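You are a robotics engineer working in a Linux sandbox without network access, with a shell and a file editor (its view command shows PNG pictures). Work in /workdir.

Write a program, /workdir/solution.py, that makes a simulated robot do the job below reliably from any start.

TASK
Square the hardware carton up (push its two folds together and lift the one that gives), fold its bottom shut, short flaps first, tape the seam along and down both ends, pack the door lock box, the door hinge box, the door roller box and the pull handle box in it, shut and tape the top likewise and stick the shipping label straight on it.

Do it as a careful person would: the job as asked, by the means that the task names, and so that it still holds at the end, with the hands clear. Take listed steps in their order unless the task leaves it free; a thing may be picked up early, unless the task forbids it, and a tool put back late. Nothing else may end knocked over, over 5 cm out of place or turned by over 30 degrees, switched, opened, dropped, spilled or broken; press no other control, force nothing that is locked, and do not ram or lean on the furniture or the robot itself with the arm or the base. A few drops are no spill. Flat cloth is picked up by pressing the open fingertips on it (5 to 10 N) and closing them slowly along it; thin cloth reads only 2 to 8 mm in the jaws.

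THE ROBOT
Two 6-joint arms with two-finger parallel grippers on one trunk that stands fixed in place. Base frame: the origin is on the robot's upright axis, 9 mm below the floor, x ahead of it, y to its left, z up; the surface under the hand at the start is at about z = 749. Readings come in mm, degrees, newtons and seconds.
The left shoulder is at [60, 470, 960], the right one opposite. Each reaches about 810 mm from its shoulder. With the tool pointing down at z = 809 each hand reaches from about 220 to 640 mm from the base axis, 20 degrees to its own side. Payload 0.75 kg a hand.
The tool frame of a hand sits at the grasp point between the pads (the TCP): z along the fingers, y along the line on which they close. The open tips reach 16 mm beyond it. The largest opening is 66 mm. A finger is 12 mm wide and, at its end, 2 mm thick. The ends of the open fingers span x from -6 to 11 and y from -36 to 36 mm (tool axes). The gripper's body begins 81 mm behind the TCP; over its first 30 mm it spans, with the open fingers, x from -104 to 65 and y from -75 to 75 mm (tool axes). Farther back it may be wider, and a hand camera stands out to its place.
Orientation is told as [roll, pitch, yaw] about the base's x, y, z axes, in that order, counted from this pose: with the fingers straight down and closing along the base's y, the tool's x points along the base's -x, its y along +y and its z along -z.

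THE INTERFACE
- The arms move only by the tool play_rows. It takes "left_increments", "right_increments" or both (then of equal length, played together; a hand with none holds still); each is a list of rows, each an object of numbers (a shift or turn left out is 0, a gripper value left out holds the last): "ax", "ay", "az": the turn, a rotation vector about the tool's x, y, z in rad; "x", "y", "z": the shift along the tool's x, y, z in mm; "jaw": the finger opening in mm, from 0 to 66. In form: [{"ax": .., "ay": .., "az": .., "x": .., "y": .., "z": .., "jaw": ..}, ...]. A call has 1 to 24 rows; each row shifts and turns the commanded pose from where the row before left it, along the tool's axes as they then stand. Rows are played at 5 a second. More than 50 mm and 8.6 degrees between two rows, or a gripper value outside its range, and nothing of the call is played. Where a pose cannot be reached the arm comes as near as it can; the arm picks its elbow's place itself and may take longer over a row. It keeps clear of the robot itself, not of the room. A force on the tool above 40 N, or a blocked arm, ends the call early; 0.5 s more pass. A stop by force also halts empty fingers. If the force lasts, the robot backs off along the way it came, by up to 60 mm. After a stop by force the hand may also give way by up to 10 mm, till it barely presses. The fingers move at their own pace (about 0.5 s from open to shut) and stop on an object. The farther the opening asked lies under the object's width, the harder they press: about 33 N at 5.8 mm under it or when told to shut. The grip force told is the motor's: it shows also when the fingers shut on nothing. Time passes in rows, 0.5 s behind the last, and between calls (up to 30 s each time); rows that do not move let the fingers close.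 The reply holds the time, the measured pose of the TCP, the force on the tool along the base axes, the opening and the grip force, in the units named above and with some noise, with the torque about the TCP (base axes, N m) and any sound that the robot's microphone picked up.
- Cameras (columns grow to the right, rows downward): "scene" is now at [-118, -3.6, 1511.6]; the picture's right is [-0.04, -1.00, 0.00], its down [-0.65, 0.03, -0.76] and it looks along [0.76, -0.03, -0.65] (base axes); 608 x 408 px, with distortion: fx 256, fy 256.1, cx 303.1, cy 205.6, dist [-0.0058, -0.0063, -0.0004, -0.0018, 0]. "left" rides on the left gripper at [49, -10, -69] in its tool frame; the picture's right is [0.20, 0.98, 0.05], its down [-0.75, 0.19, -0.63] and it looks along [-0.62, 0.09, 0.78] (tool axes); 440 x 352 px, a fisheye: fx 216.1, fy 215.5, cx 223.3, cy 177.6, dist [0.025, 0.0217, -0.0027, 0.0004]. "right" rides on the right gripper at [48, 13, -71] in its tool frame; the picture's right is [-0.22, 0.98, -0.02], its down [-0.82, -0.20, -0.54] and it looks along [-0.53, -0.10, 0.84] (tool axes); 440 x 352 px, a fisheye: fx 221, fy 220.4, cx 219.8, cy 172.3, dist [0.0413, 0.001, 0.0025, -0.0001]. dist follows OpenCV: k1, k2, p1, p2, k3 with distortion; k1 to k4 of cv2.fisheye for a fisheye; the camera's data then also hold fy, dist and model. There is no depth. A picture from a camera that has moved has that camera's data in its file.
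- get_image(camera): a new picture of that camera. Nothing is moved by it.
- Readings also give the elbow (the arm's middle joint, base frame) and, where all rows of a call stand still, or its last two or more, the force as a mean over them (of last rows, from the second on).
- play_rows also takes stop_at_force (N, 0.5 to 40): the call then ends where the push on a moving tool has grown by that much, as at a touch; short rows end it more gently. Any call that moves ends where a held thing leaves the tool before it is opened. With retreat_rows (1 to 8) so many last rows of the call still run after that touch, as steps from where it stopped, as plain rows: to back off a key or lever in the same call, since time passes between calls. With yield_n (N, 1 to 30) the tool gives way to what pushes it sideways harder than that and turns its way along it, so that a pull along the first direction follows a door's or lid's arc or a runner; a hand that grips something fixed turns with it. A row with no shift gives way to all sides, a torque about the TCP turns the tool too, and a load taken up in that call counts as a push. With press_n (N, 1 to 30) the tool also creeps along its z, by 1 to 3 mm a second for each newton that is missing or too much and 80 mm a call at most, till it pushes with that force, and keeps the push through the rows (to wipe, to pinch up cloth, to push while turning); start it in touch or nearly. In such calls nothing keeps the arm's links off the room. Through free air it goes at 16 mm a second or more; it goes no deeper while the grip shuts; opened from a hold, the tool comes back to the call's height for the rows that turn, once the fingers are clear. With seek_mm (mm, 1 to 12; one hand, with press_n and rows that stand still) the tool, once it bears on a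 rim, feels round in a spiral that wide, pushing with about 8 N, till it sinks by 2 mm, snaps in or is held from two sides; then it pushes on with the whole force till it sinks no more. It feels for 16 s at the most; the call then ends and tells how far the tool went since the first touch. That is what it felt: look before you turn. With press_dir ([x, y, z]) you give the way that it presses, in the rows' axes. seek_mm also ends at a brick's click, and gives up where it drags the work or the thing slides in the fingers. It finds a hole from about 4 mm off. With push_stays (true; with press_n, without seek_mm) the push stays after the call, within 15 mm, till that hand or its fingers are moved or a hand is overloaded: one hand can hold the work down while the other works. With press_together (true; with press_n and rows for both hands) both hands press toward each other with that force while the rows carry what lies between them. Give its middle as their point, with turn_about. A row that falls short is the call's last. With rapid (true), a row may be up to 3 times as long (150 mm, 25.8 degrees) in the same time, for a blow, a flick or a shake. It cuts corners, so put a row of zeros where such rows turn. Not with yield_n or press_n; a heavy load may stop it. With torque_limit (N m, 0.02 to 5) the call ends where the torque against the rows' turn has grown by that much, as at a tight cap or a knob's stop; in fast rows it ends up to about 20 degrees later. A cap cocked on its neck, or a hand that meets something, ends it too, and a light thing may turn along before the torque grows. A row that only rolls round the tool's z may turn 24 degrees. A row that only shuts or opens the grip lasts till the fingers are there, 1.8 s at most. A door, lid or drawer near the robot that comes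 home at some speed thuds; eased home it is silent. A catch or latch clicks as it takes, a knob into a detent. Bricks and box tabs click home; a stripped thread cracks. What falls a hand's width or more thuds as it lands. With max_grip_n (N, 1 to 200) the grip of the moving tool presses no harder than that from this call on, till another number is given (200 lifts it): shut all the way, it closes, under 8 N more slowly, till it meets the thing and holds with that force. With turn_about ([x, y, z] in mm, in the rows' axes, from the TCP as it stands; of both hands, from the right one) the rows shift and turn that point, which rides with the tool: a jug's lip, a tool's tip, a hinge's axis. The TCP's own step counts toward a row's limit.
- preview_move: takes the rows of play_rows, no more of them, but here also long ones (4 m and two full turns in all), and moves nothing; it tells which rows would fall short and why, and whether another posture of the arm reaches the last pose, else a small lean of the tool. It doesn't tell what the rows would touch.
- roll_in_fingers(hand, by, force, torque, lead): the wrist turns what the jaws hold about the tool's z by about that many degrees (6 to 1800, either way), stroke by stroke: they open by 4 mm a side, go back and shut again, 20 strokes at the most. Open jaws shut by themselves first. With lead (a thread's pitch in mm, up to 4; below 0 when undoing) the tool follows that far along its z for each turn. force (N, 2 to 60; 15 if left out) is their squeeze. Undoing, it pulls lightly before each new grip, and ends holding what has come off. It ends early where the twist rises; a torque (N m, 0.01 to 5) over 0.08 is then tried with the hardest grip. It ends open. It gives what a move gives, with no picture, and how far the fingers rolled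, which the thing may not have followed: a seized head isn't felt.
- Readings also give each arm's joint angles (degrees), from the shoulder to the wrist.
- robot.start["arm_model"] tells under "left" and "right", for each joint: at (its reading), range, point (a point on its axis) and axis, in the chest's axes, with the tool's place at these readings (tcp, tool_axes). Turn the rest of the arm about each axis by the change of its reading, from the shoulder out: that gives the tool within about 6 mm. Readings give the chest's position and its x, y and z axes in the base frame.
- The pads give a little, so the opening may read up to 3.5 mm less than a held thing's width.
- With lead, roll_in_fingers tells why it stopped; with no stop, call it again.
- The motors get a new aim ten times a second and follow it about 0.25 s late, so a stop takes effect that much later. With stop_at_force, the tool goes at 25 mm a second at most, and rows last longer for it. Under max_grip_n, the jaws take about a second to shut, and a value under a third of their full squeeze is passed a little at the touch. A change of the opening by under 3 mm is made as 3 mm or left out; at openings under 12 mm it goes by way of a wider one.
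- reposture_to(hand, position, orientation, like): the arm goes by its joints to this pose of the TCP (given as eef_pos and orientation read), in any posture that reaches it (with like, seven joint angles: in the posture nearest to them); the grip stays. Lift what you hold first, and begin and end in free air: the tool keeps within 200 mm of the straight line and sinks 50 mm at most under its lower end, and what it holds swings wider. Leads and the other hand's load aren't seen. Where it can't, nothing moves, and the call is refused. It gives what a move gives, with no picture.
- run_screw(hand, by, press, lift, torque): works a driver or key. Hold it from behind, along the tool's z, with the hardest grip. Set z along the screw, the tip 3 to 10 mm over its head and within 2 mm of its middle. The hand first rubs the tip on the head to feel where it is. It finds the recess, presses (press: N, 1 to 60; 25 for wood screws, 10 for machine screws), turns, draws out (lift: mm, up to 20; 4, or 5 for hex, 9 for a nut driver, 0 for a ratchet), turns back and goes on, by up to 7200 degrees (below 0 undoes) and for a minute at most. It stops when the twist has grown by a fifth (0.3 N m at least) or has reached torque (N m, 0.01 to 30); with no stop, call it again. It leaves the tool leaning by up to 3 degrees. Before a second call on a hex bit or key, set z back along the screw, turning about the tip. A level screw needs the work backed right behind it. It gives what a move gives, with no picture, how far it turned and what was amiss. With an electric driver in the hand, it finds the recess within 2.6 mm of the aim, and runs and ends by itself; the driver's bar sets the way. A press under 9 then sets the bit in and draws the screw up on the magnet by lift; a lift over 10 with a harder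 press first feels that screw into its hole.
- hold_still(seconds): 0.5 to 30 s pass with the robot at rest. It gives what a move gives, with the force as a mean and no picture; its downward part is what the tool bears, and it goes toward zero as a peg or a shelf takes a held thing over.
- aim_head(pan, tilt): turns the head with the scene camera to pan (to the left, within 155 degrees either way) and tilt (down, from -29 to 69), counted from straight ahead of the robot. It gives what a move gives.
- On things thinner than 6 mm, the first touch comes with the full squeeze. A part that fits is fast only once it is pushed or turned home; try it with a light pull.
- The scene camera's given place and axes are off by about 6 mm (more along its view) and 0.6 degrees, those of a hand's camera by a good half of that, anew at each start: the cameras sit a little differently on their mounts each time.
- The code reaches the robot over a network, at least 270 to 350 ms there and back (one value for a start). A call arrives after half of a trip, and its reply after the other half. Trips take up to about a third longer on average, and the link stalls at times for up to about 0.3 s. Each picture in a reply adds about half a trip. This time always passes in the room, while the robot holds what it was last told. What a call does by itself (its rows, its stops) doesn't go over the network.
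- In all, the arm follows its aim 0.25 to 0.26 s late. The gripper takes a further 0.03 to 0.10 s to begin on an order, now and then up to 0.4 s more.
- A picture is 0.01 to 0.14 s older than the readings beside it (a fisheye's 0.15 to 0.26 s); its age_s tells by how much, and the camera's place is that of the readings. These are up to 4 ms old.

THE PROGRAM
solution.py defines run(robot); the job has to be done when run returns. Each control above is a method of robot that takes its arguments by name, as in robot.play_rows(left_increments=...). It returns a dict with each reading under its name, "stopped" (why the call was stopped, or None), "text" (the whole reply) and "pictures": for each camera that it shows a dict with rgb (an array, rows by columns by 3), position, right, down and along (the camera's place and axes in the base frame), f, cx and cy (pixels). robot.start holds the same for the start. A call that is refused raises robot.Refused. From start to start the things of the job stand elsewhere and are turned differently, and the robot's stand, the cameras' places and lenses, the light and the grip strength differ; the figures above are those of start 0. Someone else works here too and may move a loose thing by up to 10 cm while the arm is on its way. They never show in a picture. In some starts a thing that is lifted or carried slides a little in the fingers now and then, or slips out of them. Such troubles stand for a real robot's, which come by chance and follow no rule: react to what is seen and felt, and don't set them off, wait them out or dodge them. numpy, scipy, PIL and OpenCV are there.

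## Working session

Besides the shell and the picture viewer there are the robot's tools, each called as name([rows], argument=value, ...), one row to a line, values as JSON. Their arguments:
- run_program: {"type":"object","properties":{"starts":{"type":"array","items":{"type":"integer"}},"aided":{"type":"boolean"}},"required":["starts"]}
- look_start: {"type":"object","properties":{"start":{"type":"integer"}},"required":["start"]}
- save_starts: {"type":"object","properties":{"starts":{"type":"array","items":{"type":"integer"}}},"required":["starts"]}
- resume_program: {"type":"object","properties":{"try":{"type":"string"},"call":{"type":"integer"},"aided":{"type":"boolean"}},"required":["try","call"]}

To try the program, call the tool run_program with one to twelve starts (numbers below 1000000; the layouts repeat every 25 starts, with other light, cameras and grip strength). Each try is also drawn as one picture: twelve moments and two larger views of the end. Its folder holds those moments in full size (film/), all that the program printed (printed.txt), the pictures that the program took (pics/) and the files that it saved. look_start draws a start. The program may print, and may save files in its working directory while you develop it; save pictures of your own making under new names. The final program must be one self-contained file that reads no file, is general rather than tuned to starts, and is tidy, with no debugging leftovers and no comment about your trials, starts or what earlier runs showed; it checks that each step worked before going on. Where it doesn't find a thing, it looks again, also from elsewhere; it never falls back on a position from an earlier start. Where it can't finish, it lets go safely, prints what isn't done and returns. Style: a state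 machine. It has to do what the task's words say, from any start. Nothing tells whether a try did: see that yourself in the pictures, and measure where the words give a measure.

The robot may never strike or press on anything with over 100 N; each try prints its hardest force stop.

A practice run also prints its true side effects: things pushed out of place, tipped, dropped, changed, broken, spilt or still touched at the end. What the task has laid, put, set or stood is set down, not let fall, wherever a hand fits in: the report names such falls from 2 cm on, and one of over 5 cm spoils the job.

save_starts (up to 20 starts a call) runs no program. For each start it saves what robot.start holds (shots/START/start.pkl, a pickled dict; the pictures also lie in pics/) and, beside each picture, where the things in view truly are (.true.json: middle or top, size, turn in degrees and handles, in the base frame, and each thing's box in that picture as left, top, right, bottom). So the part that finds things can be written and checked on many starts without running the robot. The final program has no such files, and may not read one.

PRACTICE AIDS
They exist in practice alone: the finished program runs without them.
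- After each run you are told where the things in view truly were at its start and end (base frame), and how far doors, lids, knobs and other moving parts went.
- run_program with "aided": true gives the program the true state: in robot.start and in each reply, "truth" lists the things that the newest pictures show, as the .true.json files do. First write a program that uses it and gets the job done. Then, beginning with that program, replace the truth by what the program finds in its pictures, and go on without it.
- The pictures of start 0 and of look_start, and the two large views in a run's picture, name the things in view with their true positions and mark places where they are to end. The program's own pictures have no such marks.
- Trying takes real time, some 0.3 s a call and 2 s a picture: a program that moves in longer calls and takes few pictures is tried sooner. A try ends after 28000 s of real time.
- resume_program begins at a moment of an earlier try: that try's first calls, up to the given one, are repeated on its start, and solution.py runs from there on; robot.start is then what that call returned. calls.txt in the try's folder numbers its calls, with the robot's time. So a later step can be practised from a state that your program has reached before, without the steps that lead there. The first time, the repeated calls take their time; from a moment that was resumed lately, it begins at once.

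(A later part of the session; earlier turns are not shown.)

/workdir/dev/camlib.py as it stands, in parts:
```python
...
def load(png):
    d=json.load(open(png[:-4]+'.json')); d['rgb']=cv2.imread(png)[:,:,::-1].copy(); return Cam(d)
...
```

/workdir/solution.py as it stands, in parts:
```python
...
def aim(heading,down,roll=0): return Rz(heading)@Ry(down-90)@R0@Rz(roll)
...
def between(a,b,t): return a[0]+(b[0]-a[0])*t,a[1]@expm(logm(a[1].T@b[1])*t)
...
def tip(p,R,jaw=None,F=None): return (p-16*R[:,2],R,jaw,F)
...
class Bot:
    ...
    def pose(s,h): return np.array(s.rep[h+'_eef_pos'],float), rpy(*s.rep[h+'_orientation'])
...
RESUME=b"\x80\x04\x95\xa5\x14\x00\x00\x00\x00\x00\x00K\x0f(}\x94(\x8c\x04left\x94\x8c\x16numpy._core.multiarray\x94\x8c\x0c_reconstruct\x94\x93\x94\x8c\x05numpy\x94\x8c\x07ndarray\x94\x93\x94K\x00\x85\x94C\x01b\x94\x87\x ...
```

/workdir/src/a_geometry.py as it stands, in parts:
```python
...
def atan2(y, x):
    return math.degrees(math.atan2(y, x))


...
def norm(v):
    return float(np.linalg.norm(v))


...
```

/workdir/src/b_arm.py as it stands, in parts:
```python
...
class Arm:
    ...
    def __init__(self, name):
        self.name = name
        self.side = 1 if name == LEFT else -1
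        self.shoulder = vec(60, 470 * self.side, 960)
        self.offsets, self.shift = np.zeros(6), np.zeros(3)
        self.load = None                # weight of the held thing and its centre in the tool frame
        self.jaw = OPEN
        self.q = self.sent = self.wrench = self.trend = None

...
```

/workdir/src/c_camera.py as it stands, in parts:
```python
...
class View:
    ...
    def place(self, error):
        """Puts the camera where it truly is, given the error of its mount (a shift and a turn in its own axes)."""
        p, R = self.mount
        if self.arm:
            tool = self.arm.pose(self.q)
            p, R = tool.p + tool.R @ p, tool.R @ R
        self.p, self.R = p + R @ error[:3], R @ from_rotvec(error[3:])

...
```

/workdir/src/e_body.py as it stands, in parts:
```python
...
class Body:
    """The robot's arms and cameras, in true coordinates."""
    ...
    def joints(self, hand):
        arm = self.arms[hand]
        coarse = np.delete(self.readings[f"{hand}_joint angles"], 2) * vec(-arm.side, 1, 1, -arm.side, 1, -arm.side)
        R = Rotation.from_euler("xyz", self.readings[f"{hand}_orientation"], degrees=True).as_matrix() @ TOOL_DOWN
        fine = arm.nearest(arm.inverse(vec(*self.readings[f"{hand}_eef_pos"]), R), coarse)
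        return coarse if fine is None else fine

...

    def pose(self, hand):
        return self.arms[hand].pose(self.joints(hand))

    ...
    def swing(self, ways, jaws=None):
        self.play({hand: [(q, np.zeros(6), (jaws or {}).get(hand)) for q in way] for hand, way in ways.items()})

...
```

```bash
cd /workdir/src && cat > g_job.py <<'E'

CALIBRATION_POSTURES = (
    (0, -30, 120, -16, 60, 29), (-50, -14, 110, 3, 54, 14), (-58, 0, 120, 49, 48, -62), (-39, 19, 89, 2, 67, 71),
    (-25, 17, 85, 2, 58, 154), (-15, 27, 73, 0, 70, 65), (7, 18, 86, -41, 78, 97), (0, 0, 110, -4, 75, 22),
    (-29, 14, 74, 0, 87, -89), (-32, 4, 112, -20, 32, -118), (-35, 12, 110, -75, -35, -35), (-26, -7, 83, 0, 84, -36))
REST_POSTURE = (12, -25, 105, 0, 85, 12)


class Job:
    def __init__(self, robot):
        self.body = Body(robot)
        self.state = "calibrate"

    def run(self):
        while self.state:
            self.step()

    def step(self):
        self.state = getattr(self, self.state)()

    def take_posture(self, posture):
        body = self.body
        body.swing({hand: body.between(hand, [vec(*posture) * vec(arm.side, 1, 1, arm.side, 1, arm.side)])
                    for hand, arm in body.arms.items()}, dict.fromkeys(HANDS, 0))

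    def calibrate(self):
        body, views = self.body, []
        body.call("aim_head", pan=0, tilt=45)
        for posture in (*CALIBRATION_POSTURES, REST_POSTURE):
            self.take_posture(posture)
            views += body.look(*HANDS)
        views += body.look(SCENE)
        print(calibrate(views, body.arms, body.mounts))
E
cat > z_harness.py <<'E'


# ===================================================================== practice harness (not in the final program)
import pickle, time, traceback, builtins
np.set_printoptions(precision=1, suppress=True, linewidth=200)
LOG = open('log.txt', 'w'); DEV = dict(n=0, truth={}, seen=[], shots=[], states={})
def log(*a): builtins.print('\n', *a, file=LOG, flush=True, end='')
def add(*a): builtins.print(' ', *a, file=LOG, flush=True, end='')
def print(*a): log('>>', *a)
def I(v): return ','.join(str(int(round(x))) for x in np.ravel(v))
def note(reply):
    if 'truth' in reply:
        DEV['seen'] = []
        for t in reply['truth']:
            k = t['name'].replace('hardware carton ', ''); DEV['truth'][k] = t; DEV['seen'].append(k)
def true_carton():
    T = {k: DEV['truth'][k] for k in DEV['seen']}; a = DEV.get('wall', 90)
    for k in ('left wall', 'right wall'): a = T[k]['now'] if k in T else a
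    if 'back wall' in T: a = 180 - T['back wall']['now']
    DEV['wall'] = a; s = vec(cos(a), 0, sin(a)) * 76.8; o = -s; A = []; B = []
    mid = {'front': o, 'back': s, 'left': vec(-106.8, 0, 0), 'right': vec(106.8, 0, 0)}
    for k, t in T.items():
        w = k.split()
        if k == 'hardware carton': A += [o]; B += [t['centre']]
        elif w[-1] == 'wall': A += [mid[w[0]]]; B += [t['centre']]
        elif w[-1] == 'flap': A += [mid[w[0]] + vec(0, (1 if w[1] == 'top' else -1) * (47 if w[0] in ('left', 'right') else 50.5), 0)]; B += [t['pivot']]
    if len(A) < 3: return None
    A = np.array(A); B = np.array(B, float)
    if np.linalg.svd(A - A.mean(0))[1][1] < 20: return None
    R = Rotation.align_vectors(B - B.mean(0), A - A.mean(0))[0].as_matrix()
    return B.mean(0) - R @ A.mean(0), R, a
def clog():
    t = true_carton()
    if t is None: return
    c, R, a = t; o = f"C {I(c)} y{atan2(R[1, 0], R[0, 0]):.0f} w{a:.0f}" + ("" if abs(R[2]).max() > .9995 else f" up{I(R[2] * 57)}")
    for k, t in sorted(DEV['truth'].items(), key=lambda kv: kv[0].split()[::-1]):
        if k.endswith('flap') and k in DEV['seen'] and abs(t['now']) > 1.5: o += f" {''.join(w[0] for w in k.split()[:2])}={t['now'] + .01:.0f}"
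    if o != DEV.get('last'): add(o)
    DEV['last'] = o
_call, _look, _step = Body.call, Body.look, Job.step
def call(self, control, **kw):
    DEV['n'] += 1; old = dict(DEV['truth']); reply = _call(self, control, **kw); note(reply)
    if control == 'play_rows':
        o = f"#{DEV['n']}"
        for h in HANDS:
            if h + '_increments' in kw:
                e = self.pose(h).p - self.aim(h).p; dq = abs(self.joints(h) - self.arms[h].q).max(); f = vec(*reply[h + '_ft_force'])
                o += f" |{h[0]} {I(self.tip(h))}" + (f" e{I(e)}" if norm(e) > 3 else '') + (f" dq{dq:.0f}" if dq > 8 else '') + (f" f{I(f)}" if norm(f) > 12 else '') + (f" g{self.gap(h):.1f}" if abs(self.gap(h) - self.arms[h].jaw) > 1.5 else '')
        log(o)
    if reply.get('stopped'): add('STOP', reply['stopped'][:110])
    for l in reply['text'].split('\n'):
        if l and control != 'get_image' and not any(k in l[:25] for k in ('eef_pos', 'orientation', 'ft_', 'mean force', 'finger_gap', 'grip_force', 'joint angles', 'elbow', 'joints allow', 'chest ', 'head pan', 'time_s', 'stops so far', 'stopped in')): add('<<' + l[:150] + '>>')
    clog()
    for k in DEV['seen']:
        t = DEV['truth'][k]
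        if (k.endswith('box') or k in ('label feeder', 'red tape gun', 'shipping label')) and k in old and norm(vec(*t['centre']) - old[k]['centre']) > 3: add(f"[{k.split()[-2]} {I(t['centre'])} y{t['yaw']:.0f} t{t['tilt']:.0f}]")
    return reply
def look(self, *cams):
    views = _look(self, *cams); add('(' + ''.join(c[0] for c in cams) + f"{len(DEV['shots'])})")
    for v in views: DEV['shots'].append((v, dict(n=DEV['n'], state=DEV.get('state'), truth=dict(DEV['truth']), seen=list(DEV['seen']), carton=true_carton(), hands={h: (self.joints(h), self.gap(h)) for h in HANDS})))
    return views
def plain(o):
    if isinstance(o, tuple) and hasattr(o, '_fields'): return ('@nt', type(o).__name__, [plain(v) for v in o])
    if isinstance(o, (list, tuple, set)): return type(o)(plain(v) for v in o)
    if isinstance(o, dict): return {k: plain(v) for k, v in o.items() if k not in ('robot', 'readings')}
    if type(o).__name__ in globals() and hasattr(o, '__dict__') and not isinstance(o, Rotation): return ('@ob', type(o).__name__, plain(o.__dict__))
    return o
def unplain(o):
    if isinstance(o, tuple) and o and isinstance(o[0], str) and o[0] == '@nt': return globals()[o[1]](*unplain(o[2]))
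    if isinstance(o, tuple) and o and isinstance(o[0], str) and o[0] == '@ob': x = object.__new__(globals()[o[1]]); x.__dict__.update(unplain(o[2])); return x
    if isinstance(o, (list, tuple, set)): return type(o)(unplain(v) for v in o)
    if isinstance(o, dict): return {k: unplain(v) for k, v in o.items()}
    return o
class Enough(BaseException): pass
def step(self):
    DEV['state'] = self.state; DEV['states'][DEV['n']] = pickle.dumps((plain(self.__dict__), DEV['truth']))
    log(f"== {self.state} @{DEV['n']} t={self.body.readings['time_s']:.0f}")
    DEV['count'] = DEV.get('count', 0) + 1
    if self.state in UNTIL and DEV['count'] > 1: raise Enough
    _step(self)
Body.call, Body.look, Job.step = call, look, step
def run(robot):
    note(robot.start); job = DEV['job'] = Job(robot)
    if RESUME:
        DEV['n'] = RESUME[0]; d, tr = pickle.loads(RESUME[1]); job.__dict__.update(unplain(d)); DEV['truth'] = {**tr, **DEV['truth']}
        job.body.robot, job.body.readings = robot, dict(robot.start)
    try: (extra if 'extra' in globals() else Job.run)(job)
    except Enough: pass
    except Exception: log(traceback.format_exc()[-900:])
    finally:
        log(f"== end t={job.body.readings['time_s']:.0f} cpu={time.process_time():.0f}")
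        for v, d in DEV['shots']: v.place(job.body.mounts[v.camera])
        pickle.dump([({k: plain(x) for k, x in v.__dict__.items() if k in ('camera', 'arm', 'q', 'rgb', 'focal', 'centre', 'lens', 'fisheye', 'p', 'R', 'mount')}, d) for v, d in DEV['shots']], open('shots.pkl', 'wb'))
        DEV['states'][-1] = pickle.dumps((plain(job.__dict__), DEV['truth'])); pickle.dump(DEV['states'], open('states.pkl', 'wb'))
        if AWAY: robot.aim_head(pan=150, tilt=-20)
E
cat > ../mk <<'E'
#!/usr/bin/env python3
"""mk [final] [until=a,b] [resume=RUN_startN:call] [extra=file] [away]"""
import sys,glob,pickle,py_compile
o=dict((a.split('=')+[1])[:2] for a in sys.argv[1:])
s=''.join(open(f).read() for f in sorted(glob.glob('/workdir/src/[a-y]_*.py')))
if 'final' not in o:
    r=None
    if 'resume' in o:
        d,n=o['resume'].split(':'); r=(int(n),pickle.load(open(f'/workdir/runs/{d}/states.pkl','rb'))[int(n)])
    s+=open('/workdir/src/z_harness.py').read()+f"UNTIL={o.get('until','').split(',')!r}\nAWAY={'away' in o}\nRESUME={r!r}\n"
    for f in o.get('extra','').split(','):
        if f: s+=open(f'/workdir/dev/{f}.py').read()
open('/workdir/solution.py','w').write(s); py_compile.compile('/workdir/solution.py',doraise=True)
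E
chmod +x ../mk; cd ..; ./mk away; du -sh runs; df -h . | tail -1
```

```text
653M	runs
/dev/vda        252G  2.2G   79G   3% /
```

run_program(starts=[5], aided=true)

```text
start 5: the program ran to its end; ended at 58 s after 42 calls; force stops 0; side effects: none; picture: runs/056_start5/film.png
truly, at the start (base frame, mm): door lock box middle [633.0, 101.0, 768.0], turned -165.0 degrees; hardware carton inside top [397.0, 149.0, 828.0], turned -115.0 degrees; door hinge box middle [649.0, 233.0, 765.0], turned -65.0 degrees; door roller box middle [395.0, 355.0, 769.0], turned 97.0 degrees; pull handle box middle [326.0, 415.0, 764.0], turned 83.0 degrees; shipping label middle [549.0, -227.0, 825.0], turned -107.0 degrees; hardware carton back wall middle [373.0, -6.0, 761.0], turned to 178.0 degrees (shut 90.0, open 0.0); hardware carton back top flap middle [454.0, -43.0, 761.0], turned to 0.0 degrees (shut 90.0, open 0.0); hardware carton back bottom flap middle [293.0, 32.0, 761.0], turned to 0.0 degrees (shut 90.0, open 0.0); hardware carton left bottom flap middle [373.0, 193.0, 758.0], turned to 0.0 degrees (shut 90.0, open 0.0); hardware carton front bottom flap middle [357.0, 168.0, 752.0], turned to 0.0 degrees (shut 90.0, open 0.0); hardware carton left wall middle [450.0, 157.0, 758.0], turned to 2.0 degrees (shut 90.0, open 0.0); hardware carton front top flap middle [517.0, 92.0, 752.0], turned to 0.0 degrees (shut 90.0, open 0.0); hardware carton left top flap middle [527.0, 121.0, 758.0], turned to 0.0 degrees (shut 90.0, open 0.0); label feeder middle [574.0, -235.0, 787.0], turned -107.0 degrees; red tape gun middle [476.0, -419.0, 779.0], turned -27.0 degrees
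truly, at the end (base frame, mm): hardware carton middle [437.0, 130.0, 752.0], turned -115.0 degrees; door lock box middle [633.0, 101.0, 768.0], turned -165.0 degrees; hardware carton inside top [397.0, 149.0, 828.0], turned -115.0 degrees; door hinge box middle [649.0, 233.0, 765.0], turned -65.0 degrees; door roller box middle [395.0, 355.0, 769.0], turned 97.0 degrees; pull handle box middle [326.0, 415.0, 764.0], turned 83.0 degrees; shipping label middle [549.0, -227.0, 825.0], turned -107.0 degrees; red tape gun middle [476.0, -419.0, 779.0], turned -27.0 degrees
truly, parts that move: hardware carton back wall turns from 90 (shut) to 0 (open) degrees: 178 at the start, 178 to 178 on the way, 178 at the end; hardware carton back top flap turns from 90 (shut) to 0 (open) degrees: 0 at the start, 0 to 0 on the way, 0 at the end; hardware carton back bottom flap turns from 90 (shut) to 0 (open) degrees: 0 at the start, 0 to 0 on the way, 0 at the end; hardware carton left bottom flap turns from 90 (shut) to 0 (open) degrees: 0 at the start, 0 to 0 on the way, 0 at the end; hardware carton front bottom flap turns from 90 (shut) to 0 (open) degrees: 0 at the start, 0 to 0 on the way, 0 at the end; hardware carton left wall turns from 90 (shut) to 0 (open) degrees: 2 at the start, 2 to 2 on the way, 2 at the end; hardware carton front top flap turns from 90 (shut) to 0 (open) degrees: 0 at the start, 0 to 0 on the way, 0 at the end; hardware carton left top flap turns from 90 (shut) to 0 (open) degrees: 0 at the start, 0 to 0 on the way, 0 at the end
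```

```bash
cd /workdir; cat runs/056_start5/log.txt | cut -c1-200; python3 -c "
import pickle,numpy as np
np.set_printoptions(precision=2,suppress=True)
d=pickle.loads(pickle.load(open('runs/056_start5/states.pkl','rb'))[-1])[0]['body'][2]
print([a[2]['offsets'] for a in d['arms'].values()],d['mounts'])"
```

```text
 == calibrate @0 t=0  C 405,62,758 y-115 w2
 #2 |l 369,418,1077 e0,0,6 |r 369,-419,1077 e-1,-1,6  C 404,61,746 y-116 w2 up-6,0,57  (lr0)
 #5 |l 319,176,1052 e0,0,5 |r 319,-176,1054 e0,-1,7  C 405,62,756 y-115 w2  C 405,62,757 y-115 w2  (lr2)
 #8 |l 373,201,954 e2,-1,7 |r 371,-200,954 e1,1,7  C 405,62,756 y-115 w2  (lr4)
 #11 |l 424,185,925 e3,-2,8 |r 423,-185,926 e2,1,10  (lr6)
 #14 |l 529,258,973 e2,-2,9 |r 528,-259,972 e1,1,7  C 405,61,757 y-115 w2  (lr8)
 #17 |l 566,333,945 e1,-2,9 f-13,4,-3 |r 566,-333,944 e1,1,9 f-12,-3,-2  C 405,61,756 y-115 w2  (lr10)
 #20 |l 521,388,996 e2,1,7 f13,0,1 |r 520,-389,993 e1,-2,4 f12,-1,0  (lr12)
 #23 |l 386,454,948 e3,-1,6 |r 385,-454,945 e2,1,2  C 405,61,755 y-115 w2  (lr14)
 #26 |l 453,252,1039 e0,0,7 f-10,6,-4 |r 451,-252,1040 e-2,0,8  C 405,61,756 y-115 w2  C 405,62,756 y-115 w2  C 405,62,757 y-115 w2  (lr16)
 #29 |l 438,188,955 e2,-1,8 |r 437,-189,955 e1,0,8  C 405,62,758 y-115 w2  (lr18)
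 #32 |l 574,257,1024 e1,0,8 |r 574,-257,1026 e1,0,10  C 405,61,757 y-115 w2  (lr20)
 #35 |l 408,301,1142 e-1,1,7 |r 407,-303,1143 e-1,-3,8  (lr22)
 #38 |l 332,528,1106 e0,0,5 |r 331,-530,1102 e-2,-3,2  (lr24)  (s26)
 >> 4829
 == end t=50 cpu=5
[array([-1.21,  0.19, -0.6 ,  3.4 ,  4.05,  3.22]), array([-1.23, -0.5 ,  0.22,  3.35,  0.61,  2.59])] {'left': array([ 3.54,  2.18, -5.57,  0.08,  0.21,  0.31]), 'right': array([-2.6 , -1.98, -1.22, -0.39,  0.38,  0.52]), 'scene': array([-2.75,  1.54,  4.6 ,  0.37, -0.02, -0.01])}
```

```bash
cd /workdir && python3 - <<'E'
import re
p='src/e_body.py'; s=open(p).read()
s=s.replace('''        coarse = np.delete(self.readings[f"{hand}_joint angles"], 2) * vec(-arm.side, 1, 1, -arm.side, 1, -arm.side)
''','''        coarse = np.delete(self.readings[f"{hand}_joint angles"], 2) * arm.signs
''')
s=s.replace('''    def pose(self, hand):
''','''    def anchor(self, hand):
        """Rows are relative. In free air, this makes the robot's command equal to the one reckoned here."""
        arm = self.arms[hand]
        orientation = Rotation.from_matrix(arm.sent[1] @ TOOL_DOWN).as_euler("xyz", degrees=True)
        self.call("reposture_to", hand=hand, position=arm.sent[0].tolist(), orientation=orientation.tolist(),
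                  like=np.insert(arm.q * arm.signs, 2, 0).tolist())

    def pose(self, hand):
''',1)
open(p,'w').write(s)
p='src/b_arm.py'; s=open(p).read()
s=s.replace('''        self.offsets, self.shift''','''        self.signs = vec(-self.side, 1, 1, -self.side, 1, -self.side)
        self.offsets, self.shift''',1); open(p,'w').write(s)
p='src/g_job.py'; s=open(p).read()
s=s.replace('''tilt=45)
''','''tilt=45)
        for hand in HANDS:
            body.anchor(hand)
''',1); open(p,'w').write(s)
p='src/z_harness.py'; s=open(p).read()
s=s.replace("    clog()\n    for k in DEV['seen']","    if control != 'get_image' or kw['camera'] == SCENE: clog()\n    for k in DEV['seen']"); open(p,'w').write(s)
E
./mk away
```

```text
(no output)
```

run_program(starts=[15,17,18,10,8,2,12,6,3], aided=true)

```text
start 15: the program ran to its end; ended at 63 s after 44 calls; force stops 0; side effects: none; picture: runs/057_start15/film.png
truly, at the start (base frame, mm): hardware carton middle [409.0, -17.0, 742.0], turned -93.0 degrees; door lock box middle [533.0, 213.0, 758.0], turned -46.0 degrees; hardware carton inside top [365.0, -15.0, 818.0], turned -93.0 degrees; door hinge box middle [650.0, -86.0, 755.0], turned -104.0 degrees; door roller box middle [548.0, 345.0, 759.0], turned -171.0 degrees; pull handle box middle [418.0, 340.0, 754.0], turned 86.0 degrees; shipping label middle [640.0, -219.0, 815.0], turned -99.0 degrees; hardware carton left wall middle [411.0, 13.0, 748.0], turned to 2.0 degrees (shut 90.0, open 0.0); hardware carton left bottom flap middle [326.0, 17.0, 748.0], turned to 0.0 degrees (shut 90.0, open 0.0); hardware carton left top flap middle [495.0, 9.0, 748.0], turned to 0.0 degrees (shut 90.0, open 0.0); hardware carton front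 bottom flap middle [321.0, -13.0, 742.0], turned to 0.0 degrees (shut 90.0, open 0.0); hardware carton front top flap middle [498.0, -21.0, 742.0], turned to 0.0 degrees (shut 90.0, open 0.0); red tape gun middle [554.0, -476.0, 769.0], turned 82.0 degrees
truly, at the end (base frame, mm): hardware carton middle [409.0, -17.0, 742.0], turned -93.0 degrees; door lock box middle [533.0, 213.0, 758.0], turned -46.0 degrees; door hinge box middle [650.0, -86.0, 755.0], turned -104.0 degrees; door roller box middle [548.0, 345.0, 759.0], turned -171.0 degrees; pull handle box middle [418.0, 340.0, 754.0], turned 86.0 degrees; shipping label middle [640.0, -219.0, 815.0], turned -99.0 degrees; red tape gun middle [554.0, -476.0, 769.0], turned 82.0 degrees
truly, parts that move: hardware carton left wall turns from 90 (shut) to 0 (open) degrees: 2 at the start, 2 to 2 on the way, 2 at the end; hardware carton left bottom flap turns from 90 (shut) to 0 (open) degrees: 0 at the start, 0 to 0 on the way, 0 at the end; hardware carton left top flap turns from 90 (shut) to 0 (open) degrees: 0 at the start, 0 to 0 on the way, 0 at the end; hardware carton front bottom flap turns from 90 (shut) to 0 (open) degrees: 0 at the start, 0 to 0 on the way, 0 at the end; hardware carton front top flap turns from 90 (shut) to 0 (open) degrees: 0 at the start, 0 to 0 on the way, 0 at the end; hardware carton right wall turns from 90 (shut) to 0 (open) degrees: 2 at the start, 2 to 2 on the way, 2 at the end; hardware carton right bottom flap turns from 90 (shut) to 0 (open) degrees: -0 at the start, -0 to -0 on the way, -0 at the end; hardware carton back wall turns from 90 (shut) to 0 (open) degrees: 178 at the start, 178 to 178 on the way, 178 at the end

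start 17: the program ran to its end; ended at 62 s after 44 calls; force stops 0; side effects: none; picture: runs/057_start17/film.png
truly, at the start (base frame, mm): hardware carton middle [372.0, 48.0, 739.0], turned -98.0 degrees; door lock box middle [483.0, 363.0, 755.0], turned 25.0 degrees; hardware carton inside top [328.0, 54.0, 816.0], turned -98.0 degrees; door hinge box middle [367.0, 244.0, 752.0], turned 95.0 degrees; door roller box middle [461.0, 269.0, 756.0], turned 46.0 degrees; pull handle box middle [597.0, 134.0, 751.0], turned -58.0 degrees; shipping label middle [538.0, -192.0, 812.0], turned -94.0 degrees; hardware carton back bottom flap middle [262.0, -88.0, 748.0], turned to 0.0 degrees (shut 90.0, open 0.0); hardware carton back wall middle [350.0, -101.0, 748.0], turned to 178.0 degrees (shut 90.0, open 0.0); hardware carton left wall middle [376.0, 77.0, 745.0], turned to 2.0 degrees (shut 90.0, open 0.0); hardware carton front bottom flap middle [284.0, 61.0, 739.0], turned to 0.0 degrees (shut 90.0, open 0.0); hardware carton left bottom flap middle [292.0, 90.0, 745.0], turned to 0.0 degrees (shut 90.0, open 0.0); hardware carton left top flap middle [460.0, 65.0, 745.0], turned to 0.0 degrees (shut 90.0, open 0.0); hardware carton back top flap middle [438.0, -114.0, 748.0], turned to 0.0 degrees (shut 90.0, open 0.0); hardware carton front top flap middle [460.0, 35.0, 739.0], turned to 0.0 degrees (shut 90.0, open 0.0); label feeder middle [564.0, -194.0, 775.0], turned -94.0 degrees
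truly, at the end (base frame, mm): hardware carton middle [372.0, 48.0, 739.0], turned -98.0 degrees; door lock box middle [483.0, 363.0, 755.0], turned 25.0 degrees; hardware carton inside top [328.0, 54.0, 816.0], turned -98.0 degrees; door hinge box middle [367.0, 244.0, 752.0], turned 95.0 degrees; door roller box middle [461.0, 269.0, 756.0], turned 46.0 degrees; pull handle box middle [597.0, 134.0, 751.0], turned -58.0 degrees; shipping label middle [538.0, -192.0, 812.0], turned -94.0 degrees; red tape gun middle [432.0, -450.0, 766.0], turned 7.0 degrees
truly, parts that move: hardware carton back bottom flap turns from 90 (shut) to 0 (open) degrees: 0 at the start, 0 to 0 on the way, 0 at the end; hardware carton back wall turns from 90 (shut) to 0 (open) degrees: 178 at the start, 178 to 178 on the way, 178 at the end; hardware carton left wall turns from 90 (shut) to 0 (open) degrees: 2 at the start, 2 to 2 on the way, 2 at the end; hardware carton front bottom flap turns from 90 (shut) to 0 (open) degrees: 0 at the start, 0 to 0 on the way, 0 at the end; hardware carton left bottom flap turns from 90 (shut) to 0 (open) degrees: 0 at the start, 0 to 0 on the way, 0 at the end; hardware carton left top flap turns from 90 (shut) to 0 (open) degrees: 0 at the start, 0 to 0 on the way, 0 at the end; hardware carton back top flap turns from 90 (shut) to 0 (open) degrees: 0 at the start, 0 to 0 on the way, 0 at the end; hardware carton front top flap turns from 90 (shut) to 0 (open) degrees: 0 at the start, 0 to 0 on the way, 0 at the end

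start 18: the program ran to its end; ended at 61 s after 44 calls; force stops 0; side effects: none; picture: runs/057_start18/film.png
truly, at the start (base frame, mm): hardware carton middle [320.0, 0.0, 733.0], turned -92.0 degrees; door lock box middle [562.0, 281.0, 748.0], turned -80.0 degrees; hardware carton inside top [276.0, 2.0, 810.0], turned -92.0 degrees; door hinge box middle [438.0, 234.0, 745.0], turned 158.0 degrees; door roller box middle [588.0, 69.0, 749.0], turned -110.0 degrees; pull handle box middle [330.0, 262.0, 744.0], turned -49.0 degrees; shipping label middle [587.0, -270.0, 806.0], turned -83.0 degrees; hardware carton back wall middle [315.0, -150.0, 742.0], turned to 178.0 degrees (shut 90.0, open 0.0); hardware carton back top flap middle [404.0, -153.0, 742.0], turned to 0.0 degrees (shut 90.0, open 0.0); hardware carton back bottom flap middle [226.0, -146.0, 742.0], turned to 0.0 degrees (shut 90.0, open 0.0); hardware carton left wall middle [321.0, 30.0, 740.0], turned to 2.0 degrees (shut 90.0, open 0.0); hardware carton front top flap middle [409.0, -3.0, 733.0], turned to 0.0 degrees (shut 90.0, open 0.0); hardware carton left top flap middle [406.0, 27.0, 740.0], turned to 0.0 degrees (shut 90.0, open 0.0); hardware carton front bottom flap middle [232.0, 3.0, 733.0], turned to 0.0 degrees (shut 90.0, open 0.0); hardware carton left bottom flap middle [237.0, 33.0, 740.0], turned to 0.0 degrees (shut 90.0, open 0.0); label feeder middle [613.0, -267.0, 769.0], turned -83.0 degrees
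truly, at the end (base frame, mm): hardware carton middle [320.0, 0.0, 733.0], turned -92.0 degrees; door lock box middle [562.0, 281.0, 748.0], turned -80.0 degrees; door hinge box middle [438.0, 234.0, 745.0], turned 158.0 degrees; door roller box middle [588.0, 69.0, 749.0], turned -110.0 degrees; pull handle box middle [330.0, 262.0, 744.0], turned -49.0 degrees; shipping label middle [587.0, -270.0, 806.0], turned -83.0 degrees; red tape gun middle [557.0, -483.0, 760.0], turned -74.0 degrees
truly, parts that move: hardware carton back wall turns from 90 (shut) to 0 (open) degrees: 178 at the start, 178 to 178 on the way, 178 at the end; hardware carton back top flap turns from 90 (shut) to 0 (open) degrees: 0 at the start, 0 to 0 on the way, 0 at the end; hardware carton back bottom flap turns from 90 (shut) to 0 (open) degrees: 0 at the start, 0 to 0 on the way, 0 at the end; hardware carton left wall turns from 90 (shut) to 0 (open) degrees: 2 at the start, 2 to 2 on the way, 2 at the end; hardware carton front top flap turns from 90 (shut) to 0 (open) degrees: 0 at the start, 0 to 0 on the way, 0 at the end; hardware carton left top flap turns from 90 (shut) to 0 (open) degrees: 0 at the start, 0 to 0 on the way, 0 at the end; hardware carton front bottom flap turns from 90 (shut) to 0 (open) degrees: 0 at the start, 0 to 0 on the way, 0 at the end; hardware carton left bottom flap turns from 90 (shut) to 0 (open) degrees: 0 at the start, 0 to 0 on the way, 0 at the end

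start 10: the program ran to its end; ended at 62 s after 44 calls; force stops 0; side effects: none; picture: runs/057_start10/film.png
truly, at the start (base frame, mm): hardware carton middle [424.0, 27.0, 733.0], turned -118.0 degrees; door lock box middle [397.0, 265.0, 748.0], turned 88.0 degrees; hardware carton inside top [384.0, 48.0, 810.0], turned -118.0 degrees; door hinge box middle [592.0, 95.0, 746.0], turned 115.0 degrees; door roller box middle [508.0, 221.0, 749.0], turned 148.0 degrees; pull handle box middle [255.0, 223.0, 745.0], turned -40.0 degrees; shipping label middle [454.0, -318.0, 807.0], turned -61.0 degrees; hardware carton back bottom flap middle [276.0, -65.0, 742.0], turned to 0.0 degrees (shut 90.0, open 0.0); hardware carton back wall middle [354.0, -106.0, 742.0], turned to 178.0 degrees (shut 90.0, open 0.0); hardware carton left bottom flap middle [362.0, 93.0, 740.0], turned to 0.0 degrees (shut 90.0, open 0.0); hardware carton left wall middle [437.0, 54.0, 740.0], turned to 2.0 degrees (shut 90.0, open 0.0); hardware carton front bottom flap middle [345.0, 68.0, 733.0], turned to 0.0 degrees (shut 90.0, open 0.0); hardware carton back top flap middle [433.0, -147.0, 742.0], turned to 0.0 degrees (shut 90.0, open 0.0); hardware carton left top flap middle [513.0, 15.0, 740.0], turned to 0.0 degrees (shut 90.0, open 0.0); hardware carton front top flap middle [502.0, -14.0, 733.0], turned to 0.0 degrees (shut 90.0, open 0.0); label feeder middle [477.0, -305.0, 769.0], turned -61.0 degrees
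truly, at the end (base frame, mm): hardware carton middle [424.0, 27.0, 733.0], turned -118.0 degrees; door lock box middle [397.0, 265.0, 748.0], turned 88.0 degrees; door hinge box middle [592.0, 95.0, 746.0], turned 115.0 degrees; door roller box middle [508.0, 221.0, 749.0], turned 148.0 degrees; pull handle box middle [255.0, 223.0, 745.0], turned -40.0 degrees; shipping label middle [454.0, -318.0, 807.0], turned -61.0 degrees; red tape gun middle [371.0, -505.0, 761.0], turned -42.0 degrees; label feeder middle [477.0, -305.0, 769.0], turned -61.0 degrees
truly, parts that move: hardware carton back bottom flap turns from 90 (shut) to 0 (open) degrees: 0 at the start, 0 to 0 on the way, 0 at the end; hardware carton back wall turns from 90 (shut) to 0 (open) degrees: 178 at the start, 178 to 178 on the way, 178 at the end; hardware carton left bottom flap turns from 90 (shut) to 0 (open) degrees: 0 at the start, 0 to 0 on the way, 0 at the end; hardware carton left wall turns from 90 (shut) to 0 (open) degrees: 2 at the start, 2 to 2 on the way, 2 at the end; hardware carton front bottom flap turns from 90 (shut) to 0 (open) degrees: 0 at the start, 0 to 0 on the way, 0 at the end; hardware carton back top flap turns from 90 (shut) to 0 (open) degrees: 0 at the start, 0 to 0 on the way, 0 at the end; hardware carton left top flap turns from 90 (shut) to 0 (open) degrees: 0 at the start, 0 to 0 on the way, 0 at the end; hardware carton front top flap turns from 90 (shut) to 0 (open) degrees: 0 at the start, 0 to 0 on the way, 0 at the end

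start 8: the program ran to its end; ended at 62 s after 44 calls; force stops 0; side effects: none; picture: runs/057_start8/film.png
truly, at the start (base frame, mm): hardware carton middle [402.0, 158.0, 746.0], turned -98.0 degrees; door lock box middle [634.0, 340.0, 762.0], turned 86.0 degrees; hardware carton inside top [357.0, 164.0, 823.0], turned -98.0 degrees; door hinge box middle [479.0, 336.0, 759.0], turned 29.0 degrees; door roller box middle [316.0, 345.0, 763.0], turned -107.0 degrees; pull handle box middle [629.0, 223.0, 758.0], turned 177.0 degrees; shipping label middle [563.0, -188.0, 820.0], turned -123.0 degrees; hardware carton back wall middle [382.0, 9.0, 756.0], turned to 178.0 degrees (shut 90.0, open 0.0); hardware carton back bottom flap middle [294.0, 21.0, 756.0], turned to 0.0 degrees (shut 90.0, open 0.0); hardware carton back top flap middle [470.0, -3.0, 756.0], turned to 0.0 degrees (shut 90.0, open 0.0); hardware carton front bottom flap middle [314.0, 170.0, 746.0], turned to 0.0 degrees (shut 90.0, open 0.0); hardware carton left wall middle [406.0, 188.0, 753.0], turned to 2.0 degrees (shut 90.0, open 0.0); hardware carton left bottom flap middle [322.0, 199.0, 753.0], turned to 0.0 degrees (shut 90.0, open 0.0); hardware carton front top flap middle [490.0, 146.0, 746.0], turned to 0.0 degrees (shut 90.0, open 0.0); hardware carton left top flap middle [490.0, 176.0, 753.0], turned to 0.0 degrees (shut 90.0, open 0.0); label feeder middle [585.0, -202.0, 782.0], turned -123.0 degrees
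truly, at the end (base frame, mm): hardware carton middle [402.0, 158.0, 746.0], turned -98.0 degrees; door lock box middle [634.0, 340.0, 762.0], turned 86.0 degrees; hardware carton inside top [357.0, 164.0, 823.0], turned -98.0 degrees; door hinge box middle [479.0, 336.0, 759.0], turned 29.0 degrees; door roller box middle [316.0, 345.0, 763.0], turned -107.0 degrees; pull handle box middle [629.0, 223.0, 758.0], turned 177.0 degrees; shipping label middle [563.0, -188.0, 820.0], turned -123.0 degrees; red tape gun middle [408.0, -388.0, 774.0], turned -12.0 degrees
truly, parts that move: hardware carton back wall turns from 90 (shut) to 0 (open) degrees: 178 at the start, 178 to 178 on the way, 178 at the end; hardware carton back bottom flap turns from 90 (shut) to 0 (open) degrees: 0 at the start, 0 to 0 on the way, 0 at the end; hardware carton back top flap turns from 90 (shut) to 0 (open) degrees: 0 at the start, 0 to 0 on the way, 0 at the end; hardware carton front bottom flap turns from 90 (shut) to 0 (open) degrees: 0 at the start, 0 to 0 on the way, 0 at the end; hardware carton left wall turns from 90 (shut) to 0 (open) degrees: 2 at the start, 2 to 2 on the way, 2 at the end; hardware carton left bottom flap turns from 90 (shut) to 0 (open) degrees: 0 at the start, 0 to 0 on the way, 0 at the end; hardware carton front top flap turns from 90 (shut) to 0 (open) degrees: 0 at the start, 0 to 0 on the way, 0 at the end; hardware carton left top flap turns from 90 (shut) to 0 (open) degrees: 0 at the start, 0 to 0 on the way, 0 at the end

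start 2: the program ran to its end; ended at 61 s after 44 calls; force stops 0; side effects: none; picture: runs/057_start2/film.png
truly, at the start (base frame, mm): hardware carton middle [334.0, -81.0, 742.0], turned -70.0 degrees; door lock box middle [576.0, 182.0, 759.0], turned 140.0 degrees; hardware carton inside top [292.0, -96.0, 819.0], turned -70.0 degrees; door hinge box middle [625.0, 70.0, 756.0], turned -6.0 degrees; door roller box middle [448.0, 276.0, 761.0], turned -110.0 degrees; pull handle box middle [367.0, 143.0, 755.0], turned 104.0 degrees; shipping label middle [567.0, -304.0, 815.0], turned -91.0 degrees; hardware carton back bottom flap middle [302.0, -252.0, 751.0], turned to 0.0 degrees (shut 90.0, open 0.0); hardware carton back wall middle [385.0, -222.0, 751.0], turned to 178.0 degrees (shut 90.0, open 0.0); hardware carton front bottom flap middle [250.0, -111.0, 742.0], turned to 0.0 degrees (shut 90.0, open 0.0); hardware carton left bottom flap middle [244.0, -82.0, 748.0], turned to 0.0 degrees (shut 90.0, open 0.0); hardware carton left wall middle [324.0, -53.0, 748.0], turned to 2.0 degrees (shut 90.0, open 0.0); hardware carton left top flap middle [403.0, -24.0, 748.0], turned to 0.0 degrees (shut 90.0, open 0.0); hardware carton back top flap middle [469.0, -191.0, 751.0], turned to 0.0 degrees (shut 90.0, open 0.0); hardware carton front top flap middle [417.0, -51.0, 742.0], turned to 0.0 degrees (shut 90.0, open 0.0); label feeder middle [593.0, -304.0, 778.0], turned -91.0 degrees
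truly, at the end (base frame, mm): hardware carton middle [334.0, -81.0, 742.0], turned -70.0 degrees; door lock box middle [576.0, 182.0, 759.0], turned 140.0 degrees; door hinge box middle [625.0, 70.0, 756.0], turned -6.0 degrees; door roller box middle [448.0, 276.0, 761.0], turned -110.0 degrees; pull handle box middle [367.0, 143.0, 755.0], turned 104.0 degrees; shipping label middle [567.0, -304.0, 815.0], turned -91.0 degrees; red tape gun middle [354.0, -510.0, 769.0], turned 5.0 degrees; hardware carton right bottom flap middle [315.0, -279.0, 744.0], turned to -0.0 degrees (shut 90.0, open 0.0)
truly, parts that move: hardware carton back bottom flap turns from 90 (shut) to 0 (open) degrees: 0 at the start, 0 to 0 on the way, 0 at the end; hardware carton back wall turns from 90 (shut) to 0 (open) degrees: 178 at the start, 178 to 178 on the way, 178 at the end; hardware carton front bottom flap turns from 90 (shut) to 0 (open) degrees: 0 at the start, 0 to 0 on the way, 0 at the end; hardware carton left bottom flap turns from 90 (shut) to 0 (open) degrees: 0 at the start, 0 to 0 on the way, 0 at the end; hardware carton left wall turns from 90 (shut) to 0 (open) degrees: 2 at the start, 2 to 2 on the way, 2 at the end; hardware carton left top flap turns from 90 (shut) to 0 (open) degrees: 0 at the start, 0 to 0 on the way, 0 at the end; hardware carton back top flap turns from 90 (shut) to 0 (open) degrees: 0 at the start, 0 to 0 on the way, 0 at the end; hardware carton front top flap turns from 90 (shut) to 0 (open) degrees: 0 at the start, 0 to 0 on the way, 0 at the end

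start 12: the program ran to its end; ended at 60 s after 44 calls; force stops 0; side effects: none; picture: runs/057_start12/film.png
truly, at the start (base frame, mm): door lock box middle [512.0, 333.0, 752.0], turned 121.0 degrees; hardware carton inside top [447.0, 76.0, 814.0], turned -176.0 degrees; door hinge box middle [468.0, 240.0, 750.0], turned -30.0 degrees; door roller box middle [250.0, 337.0, 753.0], turned -87.0 degrees; pull handle box middle [359.0, 246.0, 749.0], turned 104.0 degrees; shipping label middle [497.0, -287.0, 811.0], turned -68.0 degrees; red tape gun middle [452.0, -480.0, 764.0], turned -23.0 degrees; hardware carton left bottom flap middle [474.0, 119.0, 744.0], turned to 0.0 degrees (shut 90.0, open 0.0); hardware carton front bottom flap middle [444.0, 120.0, 737.0], turned to 0.0 degrees (shut 90.0, open 0.0); hardware carton back bottom flap middle [295.0, 110.0, 746.0], turned to 0.0 degrees (shut 90.0, open 0.0); label feeder middle [521.0, -277.0, 773.0], turned -68.0 degrees; hardware carton right bottom flap middle [265.0, 104.0, 740.0], turned to -0.0 degrees (shut 90.0, open 0.0)
truly, at the end (base frame, mm): door lock box middle [512.0, 333.0, 752.0], turned 121.0 degrees; hardware carton inside top [447.0, 76.0, 814.0], turned -176.0 degrees; door hinge box middle [468.0, 240.0, 750.0], turned -30.0 degrees; door roller box middle [250.0, 337.0, 753.0], turned -87.0 degrees; pull handle box middle [359.0, 246.0, 749.0], turned 104.0 degrees; shipping label middle [497.0, -287.0, 811.0], turned -68.0 degrees; red tape gun middle [452.0, -480.0, 764.0], turned -23.0 degrees
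truly, parts that move: hardware carton left bottom flap turns from 90 (shut) to 0 (open) degrees: 0 at the start, 0 to 0 on the way, 0 at the end; hardware carton front bottom flap turns from 90 (shut) to 0 (open) degrees: 0 at the start, 0 to 0 on the way, 0 at the end; hardware carton back bottom flap turns from 90 (shut) to 0 (open) degrees: 0 at the start, 0 to 0 on the way, 0 at the end; hardware carton right bottom flap turns from 90 (shut) to 0 (open) degrees: -0 at the start, -0 to -0 on the way, -0 at the end; hardware carton back top flap turns from 90 (shut) to 0 (open) degrees: 0 at the start, 0 to 0 on the way, 0 at the end; hardware carton right top flap turns from 90 (shut) to 0 (open) degrees: -0 at the start, -0 to -0 on the way, -0 at the end; hardware carton back wall turns from 90 (shut) to 0 (open) degrees: 178 at the start, 178 to 178 on the way, 178 at the end; hardware carton front top flap turns from 90 (shut) to 0 (open) degrees: 0 at the start, 0 to 0 on the way, 0 at the end

start 6: the program ran to its end; ended at 57 s after 44 calls; force stops 0; side effects: none; picture: runs/057_start6/film.png
truly, at the start (base frame, mm): hardware carton middle [407.0, -51.0, 751.0], turned -89.0 degrees; door lock box middle [377.0, 148.0, 768.0], turned -174.0 degrees; hardware carton inside top [363.0, -52.0, 828.0], turned -89.0 degrees; door hinge box middle [493.0, 143.0, 765.0], turned 78.0 degrees; door roller box middle [375.0, 259.0, 769.0], turned -44.0 degrees; pull handle box middle [602.0, 204.0, 764.0], turned -48.0 degrees; shipping label middle [609.0, -394.0, 824.0], turned -93.0 degrees; hardware carton back bottom flap middle [321.0, -202.0, 760.0], turned to 0.0 degrees (shut 90.0, open 0.0); hardware carton left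 wall middle [407.0, -21.0, 757.0], turned to 2.0 degrees (shut 90.0, open 0.0); hardware carton left bottom flap middle [322.0, -22.0, 757.0], turned to 0.0 degrees (shut 90.0, open 0.0); hardware carton back wall middle [410.0, -201.0, 760.0], turned to 178.0 degrees (shut 90.0, open 0.0); hardware carton front bottom flap middle [318.0, -52.0, 751.0], turned to 0.0 degrees (shut 90.0, open 0.0); hardware carton left top flap middle [492.0, -19.0, 757.0], turned to 0.0 degrees (shut 90.0, open 0.0); hardware carton back top flap middle [499.0, -199.0, 760.0], turned to 0.0 degrees (shut 90.0, open 0.0); hardware carton front top flap middle [496.0, -49.0, 751.0], turned to 0.0 degrees (shut 90.0, open 0.0)
truly, at the end (base frame, mm): hardware carton middle [407.0, -51.0, 751.0], turned -89.0 degrees; door lock box middle [377.0, 148.0, 768.0], turned -174.0 degrees; door hinge box middle [493.0, 143.0, 765.0], turned 78.0 degrees; door roller box middle [375.0, 259.0, 769.0], turned -44.0 degrees; pull handle box middle [602.0, 204.0, 764.0], turned -48.0 degrees; shipping label middle [609.0, -394.0, 824.0], turned -93.0 degrees; red tape gun middle [409.0, -581.0, 778.0], turned 35.0 degrees
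truly, parts that move: hardware carton back bottom flap turns from 90 (shut) to 0 (open) degrees: 0 at the start, 0 to 0 on the way, 0 at the end; hardware carton left wall turns from 90 (shut) to 0 (open) degrees: 2 at the start, 2 to 2 on the way, 2 at the end; hardware carton left bottom flap turns from 90 (shut) to 0 (open) degrees: 0 at the start, 0 to 0 on the way, 0 at the end; hardware carton back wall turns from 90 (shut) to 0 (open) degrees: 178 at the start, 178 to 178 on the way, 178 at the end; hardware carton front bottom flap turns from 90 (shut) to 0 (open) degrees: 0 at the start, 0 to 0 on the way, 0 at the end; hardware carton left top flap turns from 90 (shut) to 0 (open) degrees: 0 at the start, 0 to 0 on the way, 0 at the end; hardware carton back top flap turns from 90 (shut) to 0 (open) degrees: 0 at the start, 0 to 0 on the way, 0 at the end; hardware carton front top flap turns from 90 (shut) to 0 (open) degrees: 0 at the start, 0 to 0 on the way, 0 at the end

start 3: the program ran to its end; ended at 64 s after 44 calls; force stops 0; side effects: none; picture: runs/057_start3/film.png
truly, at the start (base frame, mm): door lock box middle [404.0, 428.0, 761.0], turned 166.0 degrees; hardware carton inside top [460.0, 154.0, 823.0], turned -84.0 degrees; door hinge box middle [318.0, 133.0, 759.0], turned -104.0 degrees; door roller box middle [641.0, 407.0, 762.0], turned 114.0 degrees; pull handle box middle [534.0, 424.0, 758.0], turned 147.0 degrees; shipping label middle [601.0, -153.0, 820.0], turned -100.0 degrees; hardware carton back bottom flap middle [433.0, 0.0, 756.0], turned to 0.0 degrees (shut 90.0, open 0.0); hardware carton back wall middle [521.0, 10.0, 756.0], turned to 178.0 degrees (shut 90.0, open 0.0); hardware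 carton front bottom flap middle [416.0, 149.0, 746.0], turned to 0.0 degrees (shut 90.0, open 0.0); hardware carton left bottom flap middle [417.0, 179.0, 753.0], turned to 0.0 degrees (shut 90.0, open 0.0); hardware carton left wall middle [501.0, 189.0, 753.0], turned to 2.0 degrees (shut 90.0, open 0.0); hardware carton back top flap middle [609.0, 19.0, 756.0], turned to 0.0 degrees (shut 90.0, open 0.0); label feeder middle [626.0, -158.0, 782.0], turned -100.0 degrees; hardware carton left top flap middle [586.0, 198.0, 753.0], turned to 0.0 degrees (shut 90.0, open 0.0); red tape gun middle [432.0, -348.0, 774.0], turned 50.0 degrees
truly, at the end (base frame, mm): hardware carton middle [505.0, 159.0, 746.0], turned -84.0 degrees; door lock box middle [404.0, 428.0, 761.0], turned 166.0 degrees; hardware carton inside top [460.0, 154.0, 823.0], turned -84.0 degrees; door hinge box middle [318.0, 133.0, 759.0], turned -104.0 degrees; door roller box middle [641.0, 407.0, 762.0], turned 114.0 degrees; pull handle box middle [534.0, 424.0, 758.0], turned 147.0 degrees; shipping label middle [601.0, -153.0, 820.0], turned -100.0 degrees; red tape gun middle [432.0, -348.0, 774.0], turned 50.0 degrees
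truly, parts that move: hardware carton back bottom flap turns from 90 (shut) to 0 (open) degrees: 0 at the start, 0 to 0 on the way, 0 at the end; hardware carton back wall turns from 90 (shut) to 0 (open) degrees: 178 at the start, 178 to 178 on the way, 178 at the end; hardware carton front bottom flap turns from 90 (shut) to 0 (open) degrees: 0 at the start, 0 to 0 on the way, 0 at the end; hardware carton left bottom flap turns from 90 (shut) to 0 (open) degrees: 0 at the start, 0 to 0 on the way, 0 at the end; hardware carton left wall turns from 90 (shut) to 0 (open) degrees: 2 at the start, 2 to 2 on the way, 2 at the end; hardware carton back top flap turns from 90 (shut) to 0 (open) degrees: 0 at the start, 0 to 0 on the way, 0 at the end; hardware carton left top flap turns from 90 (shut) to 0 (open) degrees: 0 at the start, 0 to 0 on the way, 0 at the end; hardware carton right bottom flap turns from 90 (shut) to 0 (open) degrees: -0 at the start, -0 to -0 on the way, -0 at the end
```

```bash
cd /workdir; grep -h -E '>>|STOP|dq' runs/057*/log.txt | cut -c1-100 | tr '\n' ' '; sed -n 5,8p runs/057_start2/log.txt; cat > dev/off.py <<'E'
"""offline helpers"""
import glob,pickle,os,sys,time
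for f in sorted(glob.glob('/workdir/src/[a-y]_*.py')): exec(compile(open(f).read(),f,'exec'))
np.set_printoptions(precision=1,suppress=True,linewidth=200)
_h=open('/workdir/src/z_harness.py').read(); exec(_h[_h.index('def unplain'):_h.index('class Enough')])
def I(v): return ','.join(str(int(round(x))) for x in np.ravel(v))
def shots(d):
    o=[]
    for v,m in pickle.load(open(f'/workdir/runs/{d}/shots.pkl','rb')):
        x=object.__new__(View); x.__dict__.update(unplain(v)); x.meta=m; o.append(x)
    return o
def state(d,n=-1):
    s,t=pickle.loads(pickle.load(open(f'/workdir/runs/{d}/states.pkl','rb'))[n]); j=object.__new__(Job); j.__dict__.update(unplain(s)); return j,t
def runs(*pats): return [os.path.basename(d) for p in pats for d in sorted(glob.glob(f'/workdir/runs/{p}*'))]
def sheet(ims,cols,out='a',sc=1):
    H=max(i.shape[0] for i in ims);W=max(i.shape[1] for i in ims); M=np.zeros((-(-len(ims)//cols)*H,cols*W,3),np.uint8)
    for k,i in enumerate(ims): M[k//cols*H:,k%cols*W:][:i.shape[0],:i.shape[1]]=i if i.ndim==3 else i[...,None]
    cv2.imwrite(f'/workdir/v/{out}.png',cv2.resize(M,None,fx=sc,fy=sc,interpolation=cv2.INTER_AREA if sc<1 else cv2.INTER_CUBIC)[:,:,::-1])
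E
cat > dev/p2.py <<'E'
exec(open('/workdir/dev/off.py').read())
S=shots('057_start17'); sheet([v.rgb[::-1,::-1] for v in S[:24]],6,sc=.53)
E
python3 dev/p2.py
```

```text
 >> 5754  >> 4943  >> 3610  >> 5340  >> 4494  >> 4864  >> 3500  >> 4484  >> 4212  #10 |l 370,202,946 |r 371,-202,946  C 360,-152,747 y-70 w2  (lr4)
 #13 |l 421,187,917 |r 420,-186,918  (lr6)
 #16 |l 526,258,964 |r 527,-258,962  C 359,-152,747 y-70 w2  (lr8)
 #19 |l 564,334,936 |r 564,-333,936 f-12,-3,-2  C 359,-151,748 y-70 w2  (lr10)
```

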